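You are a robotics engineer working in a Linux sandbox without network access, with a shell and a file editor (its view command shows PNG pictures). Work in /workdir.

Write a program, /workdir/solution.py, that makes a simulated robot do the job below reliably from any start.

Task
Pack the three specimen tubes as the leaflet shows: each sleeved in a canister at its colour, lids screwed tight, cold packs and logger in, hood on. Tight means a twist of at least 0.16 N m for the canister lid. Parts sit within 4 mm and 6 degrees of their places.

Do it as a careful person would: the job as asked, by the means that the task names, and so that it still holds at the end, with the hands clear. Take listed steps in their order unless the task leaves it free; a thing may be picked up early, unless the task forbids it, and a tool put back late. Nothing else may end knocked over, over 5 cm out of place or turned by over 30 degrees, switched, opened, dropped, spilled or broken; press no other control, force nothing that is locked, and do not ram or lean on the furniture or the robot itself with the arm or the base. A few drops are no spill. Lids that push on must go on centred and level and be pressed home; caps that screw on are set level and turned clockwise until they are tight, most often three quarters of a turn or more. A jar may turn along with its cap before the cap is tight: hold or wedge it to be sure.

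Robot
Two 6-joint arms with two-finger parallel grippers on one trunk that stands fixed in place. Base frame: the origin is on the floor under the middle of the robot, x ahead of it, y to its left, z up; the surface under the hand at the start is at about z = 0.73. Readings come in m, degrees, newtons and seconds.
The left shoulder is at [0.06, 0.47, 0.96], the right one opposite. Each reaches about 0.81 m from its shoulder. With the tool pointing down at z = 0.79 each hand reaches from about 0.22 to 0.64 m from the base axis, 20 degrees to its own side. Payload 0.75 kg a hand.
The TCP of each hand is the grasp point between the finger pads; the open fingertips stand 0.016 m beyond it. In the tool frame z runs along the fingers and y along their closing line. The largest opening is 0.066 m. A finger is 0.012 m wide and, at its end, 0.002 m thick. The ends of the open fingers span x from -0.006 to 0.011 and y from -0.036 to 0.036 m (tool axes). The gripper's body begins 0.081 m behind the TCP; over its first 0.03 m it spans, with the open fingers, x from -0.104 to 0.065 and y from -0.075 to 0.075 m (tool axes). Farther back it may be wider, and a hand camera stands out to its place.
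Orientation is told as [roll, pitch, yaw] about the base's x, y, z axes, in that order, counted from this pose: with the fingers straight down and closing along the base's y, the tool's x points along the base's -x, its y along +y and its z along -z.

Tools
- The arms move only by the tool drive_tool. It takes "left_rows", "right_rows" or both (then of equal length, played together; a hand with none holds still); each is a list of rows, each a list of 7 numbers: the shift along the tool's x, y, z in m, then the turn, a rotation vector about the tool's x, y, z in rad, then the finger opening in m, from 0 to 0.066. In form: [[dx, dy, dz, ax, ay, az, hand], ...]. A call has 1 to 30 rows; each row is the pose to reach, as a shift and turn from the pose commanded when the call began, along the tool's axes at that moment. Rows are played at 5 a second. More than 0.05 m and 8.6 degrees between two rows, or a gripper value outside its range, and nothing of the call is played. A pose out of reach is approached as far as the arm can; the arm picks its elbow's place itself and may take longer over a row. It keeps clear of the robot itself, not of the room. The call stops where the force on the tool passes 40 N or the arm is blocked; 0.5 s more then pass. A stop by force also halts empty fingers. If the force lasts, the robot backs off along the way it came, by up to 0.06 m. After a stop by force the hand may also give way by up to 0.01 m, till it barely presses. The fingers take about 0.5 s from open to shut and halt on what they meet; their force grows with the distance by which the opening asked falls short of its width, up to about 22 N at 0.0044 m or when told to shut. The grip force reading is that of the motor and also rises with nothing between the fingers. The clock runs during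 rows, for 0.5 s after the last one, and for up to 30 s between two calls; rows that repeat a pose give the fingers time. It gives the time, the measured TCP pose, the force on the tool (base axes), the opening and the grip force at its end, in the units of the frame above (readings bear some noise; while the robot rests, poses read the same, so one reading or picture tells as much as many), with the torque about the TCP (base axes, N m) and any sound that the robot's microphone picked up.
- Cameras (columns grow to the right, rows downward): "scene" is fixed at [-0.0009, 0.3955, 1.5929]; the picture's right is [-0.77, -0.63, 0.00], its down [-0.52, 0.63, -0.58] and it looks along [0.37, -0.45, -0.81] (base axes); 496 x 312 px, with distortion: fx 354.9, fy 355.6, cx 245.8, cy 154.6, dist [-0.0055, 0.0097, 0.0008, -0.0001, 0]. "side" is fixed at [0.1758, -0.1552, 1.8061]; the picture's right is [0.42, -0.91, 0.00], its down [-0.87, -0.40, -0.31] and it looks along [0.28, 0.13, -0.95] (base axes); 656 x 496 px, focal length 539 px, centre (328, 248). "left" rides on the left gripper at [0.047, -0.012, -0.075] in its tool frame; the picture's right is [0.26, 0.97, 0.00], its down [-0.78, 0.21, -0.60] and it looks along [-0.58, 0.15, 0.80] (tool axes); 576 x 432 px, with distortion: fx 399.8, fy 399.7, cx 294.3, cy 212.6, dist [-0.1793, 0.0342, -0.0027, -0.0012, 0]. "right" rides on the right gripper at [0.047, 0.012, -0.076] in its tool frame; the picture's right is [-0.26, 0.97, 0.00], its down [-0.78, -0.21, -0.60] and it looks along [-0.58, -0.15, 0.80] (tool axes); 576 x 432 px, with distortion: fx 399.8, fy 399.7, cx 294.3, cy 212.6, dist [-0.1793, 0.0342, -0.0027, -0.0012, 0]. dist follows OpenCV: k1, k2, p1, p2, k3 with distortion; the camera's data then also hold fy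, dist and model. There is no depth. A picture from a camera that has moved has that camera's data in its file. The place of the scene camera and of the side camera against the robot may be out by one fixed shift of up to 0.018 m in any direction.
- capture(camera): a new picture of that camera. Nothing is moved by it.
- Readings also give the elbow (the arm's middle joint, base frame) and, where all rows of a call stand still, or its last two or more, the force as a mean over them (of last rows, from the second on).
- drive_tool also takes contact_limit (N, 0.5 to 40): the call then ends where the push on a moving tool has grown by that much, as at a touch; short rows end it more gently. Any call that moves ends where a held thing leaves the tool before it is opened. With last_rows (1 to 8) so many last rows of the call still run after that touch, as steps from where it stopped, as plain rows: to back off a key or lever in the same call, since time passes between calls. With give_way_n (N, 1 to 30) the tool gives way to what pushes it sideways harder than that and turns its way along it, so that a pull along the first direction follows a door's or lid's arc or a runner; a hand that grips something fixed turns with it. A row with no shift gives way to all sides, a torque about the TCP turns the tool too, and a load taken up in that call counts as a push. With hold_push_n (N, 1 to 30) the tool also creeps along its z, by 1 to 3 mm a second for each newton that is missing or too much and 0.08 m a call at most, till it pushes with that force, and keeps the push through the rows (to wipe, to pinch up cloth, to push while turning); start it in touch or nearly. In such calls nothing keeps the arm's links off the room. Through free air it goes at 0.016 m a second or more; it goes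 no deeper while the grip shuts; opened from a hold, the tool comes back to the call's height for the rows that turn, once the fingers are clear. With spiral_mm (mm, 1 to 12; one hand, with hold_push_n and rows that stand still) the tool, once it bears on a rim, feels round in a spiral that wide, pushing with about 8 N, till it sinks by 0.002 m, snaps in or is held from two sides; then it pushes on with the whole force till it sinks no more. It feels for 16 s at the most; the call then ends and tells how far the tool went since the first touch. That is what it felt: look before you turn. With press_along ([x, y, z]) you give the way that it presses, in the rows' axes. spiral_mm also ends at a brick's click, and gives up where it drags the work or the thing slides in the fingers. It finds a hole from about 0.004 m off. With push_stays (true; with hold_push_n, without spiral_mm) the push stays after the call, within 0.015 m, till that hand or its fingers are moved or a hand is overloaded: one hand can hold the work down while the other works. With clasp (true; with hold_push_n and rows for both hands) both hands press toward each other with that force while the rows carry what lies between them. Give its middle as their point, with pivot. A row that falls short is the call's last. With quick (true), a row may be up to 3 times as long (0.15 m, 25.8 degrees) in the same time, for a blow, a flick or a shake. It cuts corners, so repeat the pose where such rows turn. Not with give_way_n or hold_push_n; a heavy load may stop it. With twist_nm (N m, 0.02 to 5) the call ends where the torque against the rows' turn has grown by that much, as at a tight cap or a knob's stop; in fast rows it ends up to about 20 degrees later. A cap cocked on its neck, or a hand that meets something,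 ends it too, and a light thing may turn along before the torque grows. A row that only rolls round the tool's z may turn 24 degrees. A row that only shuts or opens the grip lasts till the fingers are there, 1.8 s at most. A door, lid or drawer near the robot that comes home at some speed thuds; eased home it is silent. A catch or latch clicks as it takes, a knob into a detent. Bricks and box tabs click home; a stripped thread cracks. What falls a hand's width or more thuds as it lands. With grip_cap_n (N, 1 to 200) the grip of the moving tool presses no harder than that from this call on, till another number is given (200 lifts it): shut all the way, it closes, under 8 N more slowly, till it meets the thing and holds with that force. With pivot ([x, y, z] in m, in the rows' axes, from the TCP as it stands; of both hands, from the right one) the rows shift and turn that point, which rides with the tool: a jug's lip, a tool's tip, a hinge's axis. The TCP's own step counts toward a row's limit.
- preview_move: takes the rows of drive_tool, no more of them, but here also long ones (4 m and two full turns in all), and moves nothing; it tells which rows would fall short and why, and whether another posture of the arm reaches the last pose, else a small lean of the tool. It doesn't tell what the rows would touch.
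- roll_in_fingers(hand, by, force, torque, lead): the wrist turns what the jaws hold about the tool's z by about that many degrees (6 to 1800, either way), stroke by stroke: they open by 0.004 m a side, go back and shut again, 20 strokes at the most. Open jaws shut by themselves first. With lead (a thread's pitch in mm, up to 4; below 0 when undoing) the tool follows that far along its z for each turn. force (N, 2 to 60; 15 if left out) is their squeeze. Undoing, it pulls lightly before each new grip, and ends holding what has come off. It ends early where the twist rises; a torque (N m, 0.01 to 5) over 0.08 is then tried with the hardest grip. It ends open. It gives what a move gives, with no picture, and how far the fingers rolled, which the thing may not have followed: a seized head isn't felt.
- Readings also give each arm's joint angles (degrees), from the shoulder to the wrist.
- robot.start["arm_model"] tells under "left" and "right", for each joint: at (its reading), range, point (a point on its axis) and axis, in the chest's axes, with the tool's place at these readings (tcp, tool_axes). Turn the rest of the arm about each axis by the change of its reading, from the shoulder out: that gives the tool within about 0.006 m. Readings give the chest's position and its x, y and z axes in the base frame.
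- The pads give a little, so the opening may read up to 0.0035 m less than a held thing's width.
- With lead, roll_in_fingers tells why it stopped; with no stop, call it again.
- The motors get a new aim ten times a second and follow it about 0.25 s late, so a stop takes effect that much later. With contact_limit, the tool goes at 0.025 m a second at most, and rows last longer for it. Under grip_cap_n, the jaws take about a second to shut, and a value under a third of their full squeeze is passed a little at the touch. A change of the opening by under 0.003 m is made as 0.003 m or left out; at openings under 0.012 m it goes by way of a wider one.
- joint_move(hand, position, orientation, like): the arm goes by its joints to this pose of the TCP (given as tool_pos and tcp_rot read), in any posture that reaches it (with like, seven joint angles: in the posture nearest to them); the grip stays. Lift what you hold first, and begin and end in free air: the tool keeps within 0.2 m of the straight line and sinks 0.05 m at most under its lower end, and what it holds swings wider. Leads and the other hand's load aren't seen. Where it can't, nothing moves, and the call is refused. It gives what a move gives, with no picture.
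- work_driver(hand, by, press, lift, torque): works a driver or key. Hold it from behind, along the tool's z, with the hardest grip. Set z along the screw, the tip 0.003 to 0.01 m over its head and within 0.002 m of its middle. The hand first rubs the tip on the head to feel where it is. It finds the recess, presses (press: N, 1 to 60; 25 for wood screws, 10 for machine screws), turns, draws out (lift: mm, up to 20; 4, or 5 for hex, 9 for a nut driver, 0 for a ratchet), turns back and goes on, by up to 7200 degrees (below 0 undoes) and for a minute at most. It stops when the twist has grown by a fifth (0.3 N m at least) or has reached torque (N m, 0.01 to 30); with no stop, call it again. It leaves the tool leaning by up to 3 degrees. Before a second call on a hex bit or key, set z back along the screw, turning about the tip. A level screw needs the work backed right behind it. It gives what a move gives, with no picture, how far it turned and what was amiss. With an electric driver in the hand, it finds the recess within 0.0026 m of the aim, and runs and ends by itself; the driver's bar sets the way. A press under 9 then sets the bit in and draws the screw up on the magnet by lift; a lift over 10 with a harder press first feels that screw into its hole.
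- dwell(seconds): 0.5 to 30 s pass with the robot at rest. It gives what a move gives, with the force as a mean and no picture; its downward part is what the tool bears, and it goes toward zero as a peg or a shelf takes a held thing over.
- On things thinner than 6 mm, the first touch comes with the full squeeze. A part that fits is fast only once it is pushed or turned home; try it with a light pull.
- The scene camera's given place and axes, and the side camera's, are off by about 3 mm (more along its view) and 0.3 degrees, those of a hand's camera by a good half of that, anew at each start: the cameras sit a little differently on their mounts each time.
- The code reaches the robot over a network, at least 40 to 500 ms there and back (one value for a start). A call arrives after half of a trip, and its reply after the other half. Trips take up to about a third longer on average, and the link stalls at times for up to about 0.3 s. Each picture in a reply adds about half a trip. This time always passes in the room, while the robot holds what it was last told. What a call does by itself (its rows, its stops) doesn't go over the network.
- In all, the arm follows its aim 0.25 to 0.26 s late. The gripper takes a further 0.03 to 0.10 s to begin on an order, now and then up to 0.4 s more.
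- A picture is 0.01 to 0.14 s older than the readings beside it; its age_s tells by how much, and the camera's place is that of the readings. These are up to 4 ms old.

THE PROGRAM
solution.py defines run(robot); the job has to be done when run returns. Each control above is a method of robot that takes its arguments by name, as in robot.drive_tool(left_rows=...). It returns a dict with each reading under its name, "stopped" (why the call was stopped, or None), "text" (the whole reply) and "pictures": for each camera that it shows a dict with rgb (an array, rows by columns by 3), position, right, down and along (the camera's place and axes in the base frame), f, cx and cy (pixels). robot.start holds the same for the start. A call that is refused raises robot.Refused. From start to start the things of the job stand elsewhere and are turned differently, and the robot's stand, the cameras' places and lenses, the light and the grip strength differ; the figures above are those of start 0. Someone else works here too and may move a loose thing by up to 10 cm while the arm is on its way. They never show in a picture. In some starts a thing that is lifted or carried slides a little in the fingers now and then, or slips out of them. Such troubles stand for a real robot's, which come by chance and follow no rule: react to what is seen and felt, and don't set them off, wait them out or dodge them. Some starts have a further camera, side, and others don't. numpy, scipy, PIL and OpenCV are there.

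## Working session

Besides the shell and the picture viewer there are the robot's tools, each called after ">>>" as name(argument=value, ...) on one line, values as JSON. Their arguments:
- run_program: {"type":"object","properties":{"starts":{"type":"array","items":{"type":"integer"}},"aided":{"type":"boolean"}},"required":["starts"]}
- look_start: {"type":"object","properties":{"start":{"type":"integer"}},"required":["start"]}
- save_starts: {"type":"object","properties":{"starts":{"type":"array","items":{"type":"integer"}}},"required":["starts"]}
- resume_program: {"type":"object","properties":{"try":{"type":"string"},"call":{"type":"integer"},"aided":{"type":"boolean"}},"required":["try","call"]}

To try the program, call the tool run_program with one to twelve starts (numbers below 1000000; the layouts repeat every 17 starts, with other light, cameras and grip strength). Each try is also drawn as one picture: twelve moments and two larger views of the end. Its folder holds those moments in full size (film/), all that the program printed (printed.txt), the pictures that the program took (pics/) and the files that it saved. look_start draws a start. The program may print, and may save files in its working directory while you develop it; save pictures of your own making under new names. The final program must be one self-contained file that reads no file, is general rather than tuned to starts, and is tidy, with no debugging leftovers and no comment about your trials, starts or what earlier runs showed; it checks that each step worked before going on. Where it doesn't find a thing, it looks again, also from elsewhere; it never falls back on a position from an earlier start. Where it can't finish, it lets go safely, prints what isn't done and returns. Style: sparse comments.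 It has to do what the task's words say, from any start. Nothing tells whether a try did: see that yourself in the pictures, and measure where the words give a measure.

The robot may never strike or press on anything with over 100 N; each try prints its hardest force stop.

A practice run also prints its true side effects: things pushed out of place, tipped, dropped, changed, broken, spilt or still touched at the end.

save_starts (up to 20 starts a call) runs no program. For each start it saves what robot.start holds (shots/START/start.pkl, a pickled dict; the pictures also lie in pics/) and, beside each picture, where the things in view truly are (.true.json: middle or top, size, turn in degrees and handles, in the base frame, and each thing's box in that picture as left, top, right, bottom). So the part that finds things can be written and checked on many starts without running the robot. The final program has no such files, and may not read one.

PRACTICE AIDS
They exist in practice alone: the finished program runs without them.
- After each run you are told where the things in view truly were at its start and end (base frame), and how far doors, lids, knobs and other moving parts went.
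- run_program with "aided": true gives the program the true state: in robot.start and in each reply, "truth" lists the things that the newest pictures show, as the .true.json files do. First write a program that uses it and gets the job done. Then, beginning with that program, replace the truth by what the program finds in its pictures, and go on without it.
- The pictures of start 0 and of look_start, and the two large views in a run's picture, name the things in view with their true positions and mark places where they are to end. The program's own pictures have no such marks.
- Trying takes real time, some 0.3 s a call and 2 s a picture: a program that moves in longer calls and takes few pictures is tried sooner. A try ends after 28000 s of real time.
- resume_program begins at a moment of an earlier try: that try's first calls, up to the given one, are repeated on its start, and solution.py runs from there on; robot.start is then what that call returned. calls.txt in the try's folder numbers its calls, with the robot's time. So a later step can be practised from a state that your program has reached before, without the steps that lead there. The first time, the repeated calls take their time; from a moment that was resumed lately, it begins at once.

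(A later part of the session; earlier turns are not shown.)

```bash
cd /workdir && wc -l src/*.py && cat q.py && ls runs | tail -20
```

```text
   189 src/a_kin.py
   309 src/b_shape.py
   180 src/c_model.py
   250 src/d_arm.py
   376 src/e_see.py
   479 src/f_plan.py
   605 src/g_job.py
    63 src/z_dev.py
  2451 total
import sys; sys.argv=sys.argv[:1]
exec(open('dry.py').read())
for s in (1,5,8,9,14,15,2,3,6,12):
    S,A=world(s); P=Planner(S,A); P.unseen=[]
    for part in [p for p in S.parts if p.kind is PACK and abs(p.T[2,2])<.5]:
        if s in(14,15):
            a=unit(part.T[:3,0]); part.T=nudged(part.T,np.r_[0,0,0,a*(3 if s==14 else 7)*DEG*np.sign(np.cross(a,EY)[2])])
        shift=P.slide_for(part); print(s,show(part.T),None if shift is None else shift/MM)
        if shift is not None:
            way=unit(shift); t=time.time()
            face = part.at - np.abs(way @ part.T[:3, :3]) @ part.shape.hi * way + 0.002 * EZ
            face[2] = max(face[2], ground(face - 0.006 * way) + 0.005)
            points = [face - 0.009 * way + 0.03 * EZ, face - 0.009 * way, face + shift]
            try:
                arm,op,T=P.poke(part,points,(0,1,-1)); fingers = apply(shifted(T[1], np.arange(20)[:, None] * MM * way), finger_points(op))
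                print('   ',face/MM,arm.name,op,show(T[1]),'z',T[1][:3,2],'contact',np.argmax(clearance(fingers, 0.0, [part]) < 0.5 * MM),'%.1fs'%(time.time()-t))
            except Setback as e: print(e)
            part.T=shifted(part.T,shift)
            if s in(1,5,8,9): part.T=pose((-.228,part.at[1],.009),rz(90*DEG)@rx(90*DEG))
            else: part.T=pose(np.r_[part.at[:2],.009],rz(math.atan2(part.T[1,0],part.T[0,0]))@rx(90*DEG))
        w=Ways(A[1],PACK,P.where_it_is(part),P.obstacles(part)); print('    takes',[(round(c,1),round(between((x.T@x.grip)[:3,2],-EZ)/DEG)) for c,x in ranked(w,5,20)])
006_start9
007_start0
007_start10
007_start13
007_start4
007_start7
008_start0
009_start0
009_start1
009_start10
009_start13
009_start4
009_start7
010_start1
011_start1
011_start14
011_start15
011_start2
011_start5
011_start8
```

```bash
cd /workdir && cat src/f_plan.py
```

```text
# ---------------------------------------------------------------- planning

HOVER = 0.014
PLAY = vec(7, 3.5) * MM
STROKE_STEP, STROKE_LIFT = 6 * DEG, 0.035


def over(x):
    return np.maximum(x, 0) ** 2


def strain(q):
    """How awkward joint angles are; inf for none."""
    a = q / DEG
    cost = (0.5 * over((-48 - a[..., 2]) / 8) + over((28 - a[..., 4]) / 15) + over((a[..., 4] - 100) / 12)
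            + 0.6 * (a[..., 3] / 100) ** 2 + (a[..., 5] / 130) ** 4
            + 7 * over(1 - np.minimum(q - Q_LOW, Q_HIGH - q) / Q_RESERVE).sum(-1))
    return np.where(np.isnan(cost), np.inf, cost)


class Goal:
    """Where a part is to sit: on the mat, or sunk by depth into the tray or another part.

    It is guided over the last stretch, snug, and may be let go up to drop above its seat.
    """

    def __init__(self, T, depth=0.0, drop=0.0, inside=None, lean=False, snug=None):
        self.T, self.depth, self.drop, self.inside, self.lean = T, depth, drop, inside, lean
        self.snug = depth if snug is None else snug
        self.anchor = inside and inside.T

    def mouth(self, kind):
        return apply(self.T, (self.snug - kind.half) * EZ)

    def drift(self, kind):
        """How far the mouth of the hole has moved since the goal was set."""
        if not self.inside:
            return np.zeros(3)
        return (apply(self.inside.T @ inv(self.anchor), self.mouth(kind)) - self.mouth(kind)) * (1, 1, 0)

    def seated(self, part):
        """The seated pose that is nearest to the part's own."""
        poses = self.T @ part.kind.turns
        return shifted(poses[np.argmax(poses[:, :3, 0] @ part.T[:3, 0])], self.drift(part.kind))

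    def offset(self, part):
        """How far a part is beside and above its seat, and its angle to it."""
        d = gap(part.T, self.seated(part))
        angle = between(part.T[:3, 2], EZ) if part.kind.round else norm(d[3:])
        return norm(d[:2]), d[2], angle

    def holds(self, part):
        beside, above, angle = self.offset(part)
        return beside < 4 * MM and abs(above) < 3 * MM and angle < 5.5 * DEG

    def way_out(self, T):
        return T[..., :3, 2] if self.lean else EZ

    def variants(self, kind):
        """Poses at which the part may be let go, how far above its seat they are and what that costs."""
        found = [(self.T, 0.0, 0.0)]
        for angle in (-3, -5, -7, -9, -11, -13, 3, 5, 7, 9, 11, 13) * self.lean:
            rise = self.depth - min(0.02, 0.005 + 0.0013 / math.tan(abs(angle) * DEG))
            mouth = apply(self.T, (self.depth - kind.half - 0.008) * EZ)
            T = turned(shifted(self.T, rise * EZ), mouth, rot(self.T[:3, 0] * angle * DEG))
            found.append((T, rise, 2 + abs(angle) / 2))
        poses, rises, costs = (np.repeat(column, len(kind.turns), 0) for column in map(np.array, zip(*found)))
        return poses @ np.tile(kind.turns, (len(found), 1, 1)), rises, costs


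class Way:
    """One way for an arm to hold a part at a pose."""

    def __init__(self, arm, grip, width, T, opening, goal=None, rise=0.0):
        self.arm, self.grip, self.width, self.T, self.opening = arm, grip, width, T, opening
        self.goal, self.rise = goal, rise


class Ways:
    """For each grip the cheapest way to take a part at a goal or to leave it there.

    floor is a lower bound on each grip's cost, exact once check has tested that grip for collisions.
    """

    def __init__(self, arm, kind, goal, obstacles, grips=None, extra=0.0):
        self.arm, self.goal, self.obstacles = arm, goal, obstacles
        self.grips, self.widths, costs = grips or (kind.grips, kind.widths, kind.costs / 2)
        self.poses, self.rises, pose_costs = goal.variants(kind)
        tilt = between(np.einsum('vij,gj->gvi', self.poses[:, :3, :3], self.grips[:, :3, 2]), -EZ)
        self.costs = np.full(tilt.shape, np.inf)
        g, v = np.nonzero(tilt < 78 * DEG)
        tools = self.poses[v] @ self.grips[g]
        cost = strain(arm.solve(tools))
        fine = cost < np.inf
        g, v, tools, cost = g[fine], v[fine], tools[fine], cost[fine]
        lifted = shifted(tools, (goal.depth + HOVER - self.rises[v])[:, None] * goal.way_out(self.poses[v]))
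        cost = np.maximum(cost, np.maximum(strain(arm.solve(lifted)), strain(arm.solve(backed(tools, 0.04)))))
        self.costs[g, v] = cost + 0.6 * (tilt[g, v] / (45 * DEG)) ** 2 + costs[g] + pose_costs[v] + extra
        self.floor = self.costs.min(1)
        self.best = {}

    def check(self, g):
        self.floor[g], self.best[g] = np.inf, None
        openings = np.minimum(self.widths[g] + 2 * PLAY, FULL_OPEN)
        drops = np.arange(0, self.goal.drop + 1e-6, 0.004)
        order = np.argsort(self.costs[g])
        for batch in np.array_split(order, len(order) // 4 + 1):
            batch = batch[self.costs[g, batch] < self.floor[g]]
            if not len(batch):
                break
            poses = self.poses[batch, None]
            poses = shifted(poses, drops[:, None] * self.goal.way_out(poses))
            q = self.arm.solve(poses @ self.grips[g])
            shut = clearance(apply(poses @ self.grips[g], finger_points(self.widths[g])), 0.0, self.obstacles, 0.01)
            for k, opening in enumerate(openings):
                room = np.nan_to_num(np.minimum(shut, clearance(*self.arm.spheres(q, opening), self.obstacles, 0.01))) / MM
                cost = self.costs[g, batch, None] + drops / 0.012 + over((6 - room) / 4) + 0.5 * k
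                cost[(room < 1.2) | np.isnan(q[..., 0]) | (self.rises[batch, None] * drops > 0)] = np.inf
                i, j = np.unravel_index(cost.argmin(), cost.shape)
                if cost[i, j] < self.floor[g]:
                    self.floor[g] = cost[i, j]
                    self.best[g] = Way(self.arm, self.grips[g], self.widths[g], poses[i, j], opening, self.goal,
                                       self.rises[batch[i]] + drops[j])
                if self.floor[g] < self.costs[g, batch[0]] + 0.5:
                    break


class InHand:
    """Stands in for the Ways to take a part that an arm already holds."""

    def __init__(self, arm):
        self.arm, self.floor, self.grips = arm, np.zeros(1), inv(arm.hold)[None]
        self.best = {0: Way(arm, inv(arm.hold), arm.width, None, min(arm.width + 0.014, FULL_OPEN))}


def cheapest(tables, bound=np.inf, barred=()):
    """The cost and the ways of the grip that suits all tables best, if that costs less than bound."""
    while True:
        total = sum(table.floor for table in tables)
        total[list(barred)] = np.inf
        g = int(total.argmin())
        if total[g] >= bound:
            return np.inf, None, None
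        unchecked = [table for table in tables if g not in table.best]
        if not unchecked:
            return total[g], [table.best[g] for table in tables], g
        unchecked[0].check(g)


def alike(grips, grip):
    return (norm(grips[:, :3, 3] - grip[:3, 3]) < 0.007) & (norm(grips[:, :3, 1:3] - grip[:3, 1:3]).max(1) < 0.15)


def ranked(table, count, bound):
    """The cheapest ways that differ clearly from each other, with their costs."""
    found, barred = [], []
    while len(found) < count:
        cost, ways, _ = cheapest([table], bound, barred)
        if ways is None:
            break
        found.append((cost, ways[0]))
        barred += list(np.flatnonzero(alike(table.grips, ways[0].grip)))
    return found


class Plan:
    """How to take a part, and then either where to leave it or how to pass it to the other hand."""

    def __init__(self, cost=np.inf, take=None, leave=None, meet=None):
        self.cost, self.take, self.leave, self.meet = cost, take, leave, meet


class Planner:
    def __init__(self, sight, arms):
        self.sight, self.arms = sight, arms
        self.unseen = [Body(slab(ZONE[:, 0] / MM, ZONE[:, 1] / MM, 0, 135, SLATE))]

    def obstacles(self, *without):
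        room = self.sight.fixtures + [LEAFLET] + [Body(PEDESTAL, arm.base) for arm in self.arms]
        return [b for b in room + self.sight.parts + self.unseen if b not in without]

    def where_it_is(self, part):
        """The goal that describes a resting part: depth is how far it has to rise to be free."""
        rises = np.arange(0.01, 0.1, 0.004)
        holders = self.sight.fixtures + [p for p in self.sight.parts if p.placed and p is not part]
        room = clearance(apply(shifted(part.T, rises[:, None] * EZ), part.kind.skin), 0.0, holders)
        return Goal(part.T, rises[np.argmax(room > 0.006)] - 0.004)

    def spots(self, part):
        """Free places on the mat to stand a part on, the handiest for both arms first."""
        xy = grid(np.arange(-0.16, 0.11, 0.015), np.arange(-0.2, 0.33, 0.015))
        room = clearance(np.c_[xy, np.full(len(xy), 0.021)][:, None], 0.0, self.obstacles(part, MAT, TABLE), 0.08)
        reach = np.max([norm(xy - arm.base[:2, 3]) for arm in self.arms], 0)
        cost = np.where(room > norm(part.shape.hi[:2]) + 0.008, reach - 1.5 * room, np.inf)
        for _ in range(4):
            k = cost.argmin()
            if cost[k] < np.inf:
                for yaw in [0] if part.kind.round else np.arange(0, 360 / len(part.kind.turns), 30) * DEG:
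                    yield Goal(pose(np.r_[xy[k], MAT_TOP * MM + part.kind.half], rz(yaw)))
            cost[norm(xy - xy[k]) < 0.06] = np.inf

    def plan(self, part, goal, barred=()):
        """The cheapest start toward a goal: straight, by way of the mat, or from hand to hand."""
        kind, obstacles = part.kind, self.obstacles(part)
        arms = [part.holder] if part.holder else self.arms
        held = part.holder and (inv(part.holder.hold)[None], [part.holder.width], np.zeros(1))
        start = None if held else self.where_it_is(part)
        takes = {arm: InHand(arm) if held else Ways(arm, kind, start, obstacles) for arm in arms}
        for way in barred:
            if way.arm in takes and not held:
                near = alike(kind.grips, way.grip)
                takes[way.arm].costs[near] += 1
                takes[way.arm].floor[near] += 1
        finals = {arm: Ways(arm, kind, goal, obstacles) for arm in self.arms}
        best = Plan()
        for arm in arms:
            final = Ways(arm, kind, goal, obstacles, held) if held else finals[arm]
            cost, ways, _ = cheapest([takes[arm], final], min(best.cost, 24))
            best = Plan(cost, *ways) if ways else best
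        onward = {arm: [finals[arm]] for arm in self.arms}
        if best.cost > kind.detour + 1 and kind is not HOOD:
            for spot in self.spots(part) if kind.stands else ():
                rest = min(cheapest([Ways(arm, kind, spot, obstacles), finals[arm]], 12)[0] for arm in self.arms)
                if rest + kind.detour > best.cost:
                    continue
                for arm in arms:
                    leave = Ways(arm, kind, spot, obstacles, held, rest + kind.detour)
                    cost, ways, _ = cheapest([takes[arm], leave], min(best.cost, 20))
                    best = Plan(cost, *ways) if ways else best
                if len(onward[arms[0].other]) < 2 and rest < np.inf:
                    for arm in self.arms:
                        onward[arm].append(Ways(arm, kind, spot, obstacles, extra=rest + kind.detour))
                if best.cost < rest + kind.detour + 1.2 < kind.detour + 4:
                    break
            for arm in arms:
                best = self.passing(kind, takes[arm], onward[arm.other], best)
        return best

    def passing(self, kind, takes, onward, best):
        """A plan that passes the part to the other hand, if there is one better than best."""
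        toll = 3.0 if not kind.stands else 5.0
        gives = ranked(takes, 40, min(best.cost - toll, 8))
        if not gives:
            return best
        bound = min(best.cost - toll - gives[0][0], 22)
        gets = [found for table in onward for found in ranked(table, 40, bound)]
        giver = takes.arm
        pairs = sorted(((a + b + toll, give, get) for a, give in gives for b, get in gets), key=lambda p: p[0])
        tries = 0
        for cost, give, get in pairs:
            if cost > best.cost - 0.3 or tries > 12:
                break
            grips = kind.turns @ get.grip
            grips = grips[between(grips[:, :3, 2], give.grip[:3, 2]) > 60 * DEG]
            if not len(grips) or norm(grips[:, :3, 3] - give.grip[:3, 3]).max() < 0.014:
                continue
            pts = apply(grips, np.vstack([finger_points(get.width), finger_points(get.width + 0.014), PALM]))
            room = clearance(pts, 0.0, [Body(gripper_shape(round(w, 3)), give.grip)
                                        for w in (give.width, give.opening)], 0.012) / MM
            if room.max() < 4.5:
                continue
            tries += 1
            awkward, T, k = self.meeting(giver, give.grip, grips[room >= 4.5], over((11 - room[room >= 4.5]) / 5))
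            if cost + awkward < best.cost:
                meet = Way(giver.other, grips[room >= 4.5][k], get.width, T, get.width + 0.014)
                best = Plan(cost + awkward, give, meet=meet)
        return best

    def meeting(self, giver, grip, others, costs):
        """The handiest pose in the air for a part in one grip to be taken by one of the others."""
        middle = (giver.base[:3, 3] + giver.other.base[:3, 3]) / 2
        places = vec(middle[0], middle[1], 0) + grid((0.26, 0.33), (-0.06, 0, 0.06), (0.24,))
        R = leaning(*(grid(np.arange(-20, 141, 20) * -giver.side, np.arange(0, 111, 18), np.arange(-90, 91, 22.5))
                      * DEG).T)
        tools = pose(places[:, None], R).reshape(-1, 4, 4)
        first = giver.solve(tools)
        handy = np.maximum(strain(first), strain(giver.solve(backed(tools, 0.06)))) < 2
        tools, first = tools[handy], first[handy]
        parts = tools @ inv(grip)
        taking = parts[:, None] @ others
        second = giver.other.solve(taking)
        cost = (strain(first)[:, None] + np.maximum(strain(second), strain(giver.other.solve(backed(taking, 0.07))))
                + costs + 0.15 * between(parts[:, :3, 2], EZ)[:, None] ** 2)
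        for i, k in zip(*np.unravel_index(np.argsort(cost, None)[:30], cost.shape)):
            if cost[i, k] == np.inf:
                break
            room = [clearance(*arm.spheres(q, 0.04), self.obstacles(giver.part))
                    for arm, q in ((giver, first[i]), (giver.other, second[i, k]))]
            apart = clearance(giver.other.links(second[i, k]), LINK_RADII, giver.bodies(first[i], 0.04))
            if min(room) > 0.03 and apart > 0.02:
                return cost[i, k] / 2, parts[i], k
        return np.inf, None, None

    def raised(self, arm, q, rise):
        """A tool pose higher than at q, drawn in as far as the arm needs; None if there is none."""
        T = shifted(arm.tool(q), rise * EZ)
        inward = unit((arm.base[:3, 3] - T[:3, 3]) * (1, 1, 0))
        found = shifted(T, np.arange(0, 1.5 * rise, 0.01)[:, None] * inward)
        found = found[strain(arm.solve(found)) < max(strain(q), 3) + 1]
        return found[0] if len(found) else None

    def route(self, arm, goal, margin=0.02):
        """Rows of joint angles on a free way to goal: straight up, across and straight down.

        None if there is no such way, or if the other arm is within a margin of the goal.
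        """
        obstacles = self.obstacles(arm.part) + arm.other.bodies()
        load = (arm.hold, arm.part.kind) if arm.part else ()
        opening = arm.width if arm.part else max(arm.width, arm.opening)

        def room(q):
            return clearance(*arm.spheres(q, opening, *load), obstacles, 0.025)

        def exits(q, sideways):
            """Straight ways out from q, each with its cost and the room at its end."""
            here, start = room(q), arm.tool(q)
            ends = [(rise, self.raised(arm, q, rise)) for rise in (0.025, 0.05, 0.08, 0.12, 0.17, 0.23)]
            if sideways:
                ways = [-start[:3, 2], unit(EZ - start[:3, 2]), *unit(rz(np.arange(6) * 60 * DEG)[:, :, 0] + 0.3 * EZ)]
                ends += [(2 * length, shifted(start, length * way)) for way in ways for length in (0.05, 0.11)]
            found = [(0.0, q[None], here)]
            for cost, T in ends:
                rows = np.full((1, 6), np.nan) if T is None else arm.line(start, T, 0.02)
                rooms = room(rows) if not np.isnan(rows).any() else [-1]
                if min(rooms) > min(here - 0.002, 0.006):
                    found.append((cost, np.vstack([q, rows]), rooms[-1]))
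            return found

        def free(a, b, near_a, near_b):
            q = np.linspace(a, b, 3 + int(np.abs(b - a) @ vec(50, 50, 35, 15, 18, 8)))
            at = arm.tool(q)[:, :3, 3]
            need = np.minimum(near_a - 0.002 + 0.2 * norm(at - at[0]), near_b - 0.002 + 0.2 * norm(at - at[-1]))
            return np.all(room(q) >= np.minimum(need, 0.02))

        if clearance(*arm.spheres(goal, opening, *load), arm.other.bodies(), margin) < margin:
            return None
        for sideways in (False, True):
            ups, downs = exits(arm.q, sideways), exits(goal, sideways)
            pairs = sorted(itertools.product(ups, downs), key=lambda p: sum(c - 6 * min(r, 0.015) for c, _, r in p))
            for (_, up, a), (_, down, b) in pairs[:80]:
                if free(up[-1], down[-1], a, b):
                    return np.vstack([up[1:], arm.swing(up[-1], down[-1]), down[-2::-1]])
            vias = np.array([arm.home, self.tucked(arm, goal), self.tucked(arm, arm.q)])
            if sideways:
                scatter = np.random.default_rng(0).normal(0, 20 * DEG, (12, 1, 6))
                vias = np.clip((vias + scatter).reshape(-1, 6), Q_LOW + 0.1, Q_HIGH - 0.1)
            for via in vias[room(vias) > 0.02]:
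                up = next((rows for _, rows, r in ups if free(rows[-1], via, r, 0.025)), None)
                down = up is not None and next((rows for _, rows, r in downs if free(via, rows[-1], 0.025, r)), False)
                if down is not False:
                    return np.vstack([up[1:], arm.swing(up[-1], via), arm.swing(via, down[-1]), down[-2::-1]])
        return None

    def tucked(self, arm, q):
        return np.r_[q[0], arm.home[1:3], q[3] / 2, (q[4] + arm.home[4]) / 2, q[5]]

    def way_back(self, arm, T, opening, part, shy=False):
        """A tool pose clear of a part, from which open fingers slide straight onto it to T."""
        found = []
        for share, length in itertools.product((0, 0.35, 0.7, 1), (0.065, 0.05, 0.035)):
            back = unit(share * EZ - (1 - share) * T[:3, 2]) * length
            q = arm.solve(shifted(T, np.linspace(0.2, 1, 5)[:, None] * back))
            if not np.isnan(q).any():
                spheres = arm.spheres(q, opening)
                room = min(clearance(*spheres, self.obstacles(part), 0.01).min(),
                           clearance(*spheres, arm.other.bodies() * shy, 0.02).min() - 0.01)
                free = clearance(spheres[0][-1], spheres[1], [part], 0.015)
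                found.append((share - 25 * length - 400 * room - 100 * free + 0.3 * strain(q[-1]), back))
        if not found:
            raise Setback(f'no room for the {arm.name} hand at the {part.kind.name}')
        return shifted(T, min(found, key=lambda f: f[0])[1])

    def stroke(self, lid):
        """An arm and its tool poses for the longest handy clockwise turn of a lid."""
        yaws = -np.arange(0, 2 * math.pi - 1e-6, STROKE_STEP)
        high = (np.abs(apply(LID.grips, vec(2, 0, 4) * MM)[:, 2] - 0.01) < 1e-6) & (LID.costs < 0.1)
        grips = LID.grips[high & (LID.grips[:, 2, 2] < -0.4)]
        tools = pose(lid.at, rz(yaws)) @ grips[:, None]
        runs = []
        for arm in self.arms:
            q = arm.solve(tools)
            cost = np.maximum(strain(q), strain(arm.solve(shifted(tools, STROKE_LIFT * EZ))))
            fine = cost < 4
            fine[fine] = clearance(*arm.spheres(q[fine], 0.062), self.obstacles(lid), 0.01) > 3 * MM
            for g, start in zip(*np.nonzero(fine)):
                span = (start + np.arange(26)) % len(yaws)
                smooth = np.r_[True, np.abs(np.diff(q[g, span], axis=0)).max(1) < 20 * DEG]
                span = span[:np.argmin(np.r_[fine[g, span] & smooth, False])]
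                price = 3 * between(grips[g, :3, 2], -EZ) + 0.5 * cost[g, span].mean() - len(span) / 4
                runs.append((price, arm, tools[g, span]))
        runs = [run for run in runs if len(run[2]) > 4]
        if not runs:
            raise Setback('no room to turn the lid')
        return min(runs, key=lambda run: run[0])[1:]

    def lay_down(self, arm):
        """A tool pose at which what the arm holds rests on a free place, turned about the vertical at most."""
        part = arm.part
        xy = grid(np.arange(-0.18, 0.11, 0.02), np.arange(-0.4, 0.41, 0.02))
        places = np.c_[xy, np.full(len(xy), MAT_TOP * MM + part.kind.height(part.T))]
        poses = pose(places[:, None], rz(np.arange(0, 360, 30) * DEG) @ part.T[:3, :3]).reshape(-1, 4, 4)
        tools = poses @ inv(arm.hold)
        q = arm.solve(tools)
        cost = np.maximum(strain(q), strain(arm.solve(shifted(tools, 0.03 * EZ))))
        fine = np.flatnonzero(cost < 4)
        room = np.minimum(clearance(apply(poses[fine], part.kind.skin), 0.0, self.obstacles(part, MAT, TABLE)),
                          3 * clearance(*arm.spheres(q[fine], min(arm.width + 0.014, FULL_OPEN)), self.obstacles(part)))
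        if not np.any(room > 0.004):
            raise Setback(f'no room to set the {part.kind.name} down')
        return tools[fine[np.argmax(room - 0.003 * cost[fine])]]

    def poke(self, part, points, sides=(0,)):
        """An arm, its opening and tool poses that lead a fingertip through points; only the last touches the part.

        sides are the fingers that may do it: 0 for both of them shut, 1 or -1 for one of the open ones.
        """
        R = leaning(*(grid(np.arange(-180, 180, 30), np.arange(0, 61, 10), np.arange(-180, 180, 15)) * DEG).T)
        found = []
        for arm, side in itertools.product(self.arms, sides):
            tools = pose(np.array(points) - (R @ (FINGERTIP + side * FULL_OPEN / 2 * EY))[:, None], R[:, None])
            q = arm.solve(tools)
            cost = strain(q).max(1) + 2 * between(R[:, :, 2], -EZ) ** 2
            best = np.argsort(cost)[:min(np.isfinite(cost).sum(), 400)]
            pts, radii = arm.spheres(q[best], abs(side) * FULL_OPEN)
            room = np.minimum(clearance(pts, radii, self.obstacles(part), 0.008).min(1),
                              clearance(pts[:, :-1], radii, [part], 0.008).min(1))
            found += [(cost[k] + over((0.008 - r) / 0.003), arm, abs(side) * FULL_OPEN, tools[k])
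                      for k, r in zip(best, room) if r > 0.002]
        if not found:
            raise Setback(f'no room to push the {part.kind.name}')
        return min(found, key=lambda f: f[0])[1:]

    def slide_for(self, part):
        """The shift that a flat cold pack needs to lie level and back from the table's edge, or None."""
        if part.kind is not PACK or abs(part.T[2, 1]) < 0.9 or part.at[2] > 0.0155:
            return None
        along, across = unit(part.T[:3, [0, 2]].T * (1, 1, 0))
        snug = MAT_X[0] * MM - PACK.half
        if abs(across[0]) > 0.7 and part.at[0] < snug - 0.003:
            return across / across[0] * (snug + 0.002 - part.at[0])
        if abs(part.T[2, 2]) < 2 * DEG:
            return None
        flat = pose(np.r_[part.at[:2], 0.01], np.c_[along, np.cross(across, along), across])
        for length, way in itertools.product(np.arange(0.008, 0.05, 0.004), (across, -across, along, -along)):
            there = shifted(flat, length * way)
            if there[0, 3] > snug and clearance(apply(there, PACK.skin), 0.0, self.obstacles(part, TABLE)) > 0.006:
                return length * way
        return None

    def vantages(self, arm, target, taste, others=(), distances=(0.2, 0.25, 0.3, 0.36, 0.42)):
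        """A few joint angles from which the hand's camera sees target; taste prices direction and distance."""
        outward = target - arm.base[:3, 3]
        turns = grid(np.arange(-75, 76, 15), np.arange(-40, 71, 10), np.arange(-75, 76, 25)) * DEG
        R = leaning(math.atan2(outward[1], outward[0]) + turns[:, 0], turns[:, 1], turns[:, 2])
        views = R @ arm.mount[:3, :3] @ unit(vec(0, -0.1, 1))
        far = np.array(distances)[:, None]
        eyes = target - far[..., None] * views
        q = arm.solve(pose(eyes - R @ arm.mount[:3, 3], R))
        cost = 0.5 * strain(q) + np.nan_to_num(taste(views, far, q) + 0.25 * norm(q - arm.q))
        camera = arm.tool() @ arm.mount
        to = target - camera[:3, 3]
        aimed = between(unit(to), camera[:3, :3] @ unit(vec(0, -0.15, 1))) < 17 * DEG
        cost = np.r_[cost.ravel(), taste(unit(to), norm(to), arm.q) - 0.5 if aimed else np.inf]
        q, eyes = np.vstack([q.reshape(-1, 6), arm.q]), np.vstack([eyes.reshape(-1, 3), camera[:3, 3]])
        order = np.argsort(cost)[:min(np.isfinite(cost).sum(), 1500)]
        marks, given = target + grid(*[(-0.012, 0.012)] * 3), []
        for batch in np.array_split(order, len(order) // 20 + 1):
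            room = clearance(*arm.spheres(q[batch], FULL_OPEN), self.obstacles() + list(others), 0.04)
            for k in batch[room > 0.032]:
                met = trace(list(others) + [LEAFLET] + [p for p in self.sight.parts if p.kind is HOOD and not p.holder
                                                        and norm(p.at[:2] - target[:2]) > 0.14],
                            eyes[k], unit(marks - eyes[k]))[0]
                if np.mean(met < norm(marks - eyes[k]) - 0.015) < 0.3 and all(norm(eyes[k] - e) > 0.05 for e in given):
                    yield arm.q if k == len(q) - 1 else q[k]
                    given.append(eyes[k])
                    if len(given) > 4:
                        return
```

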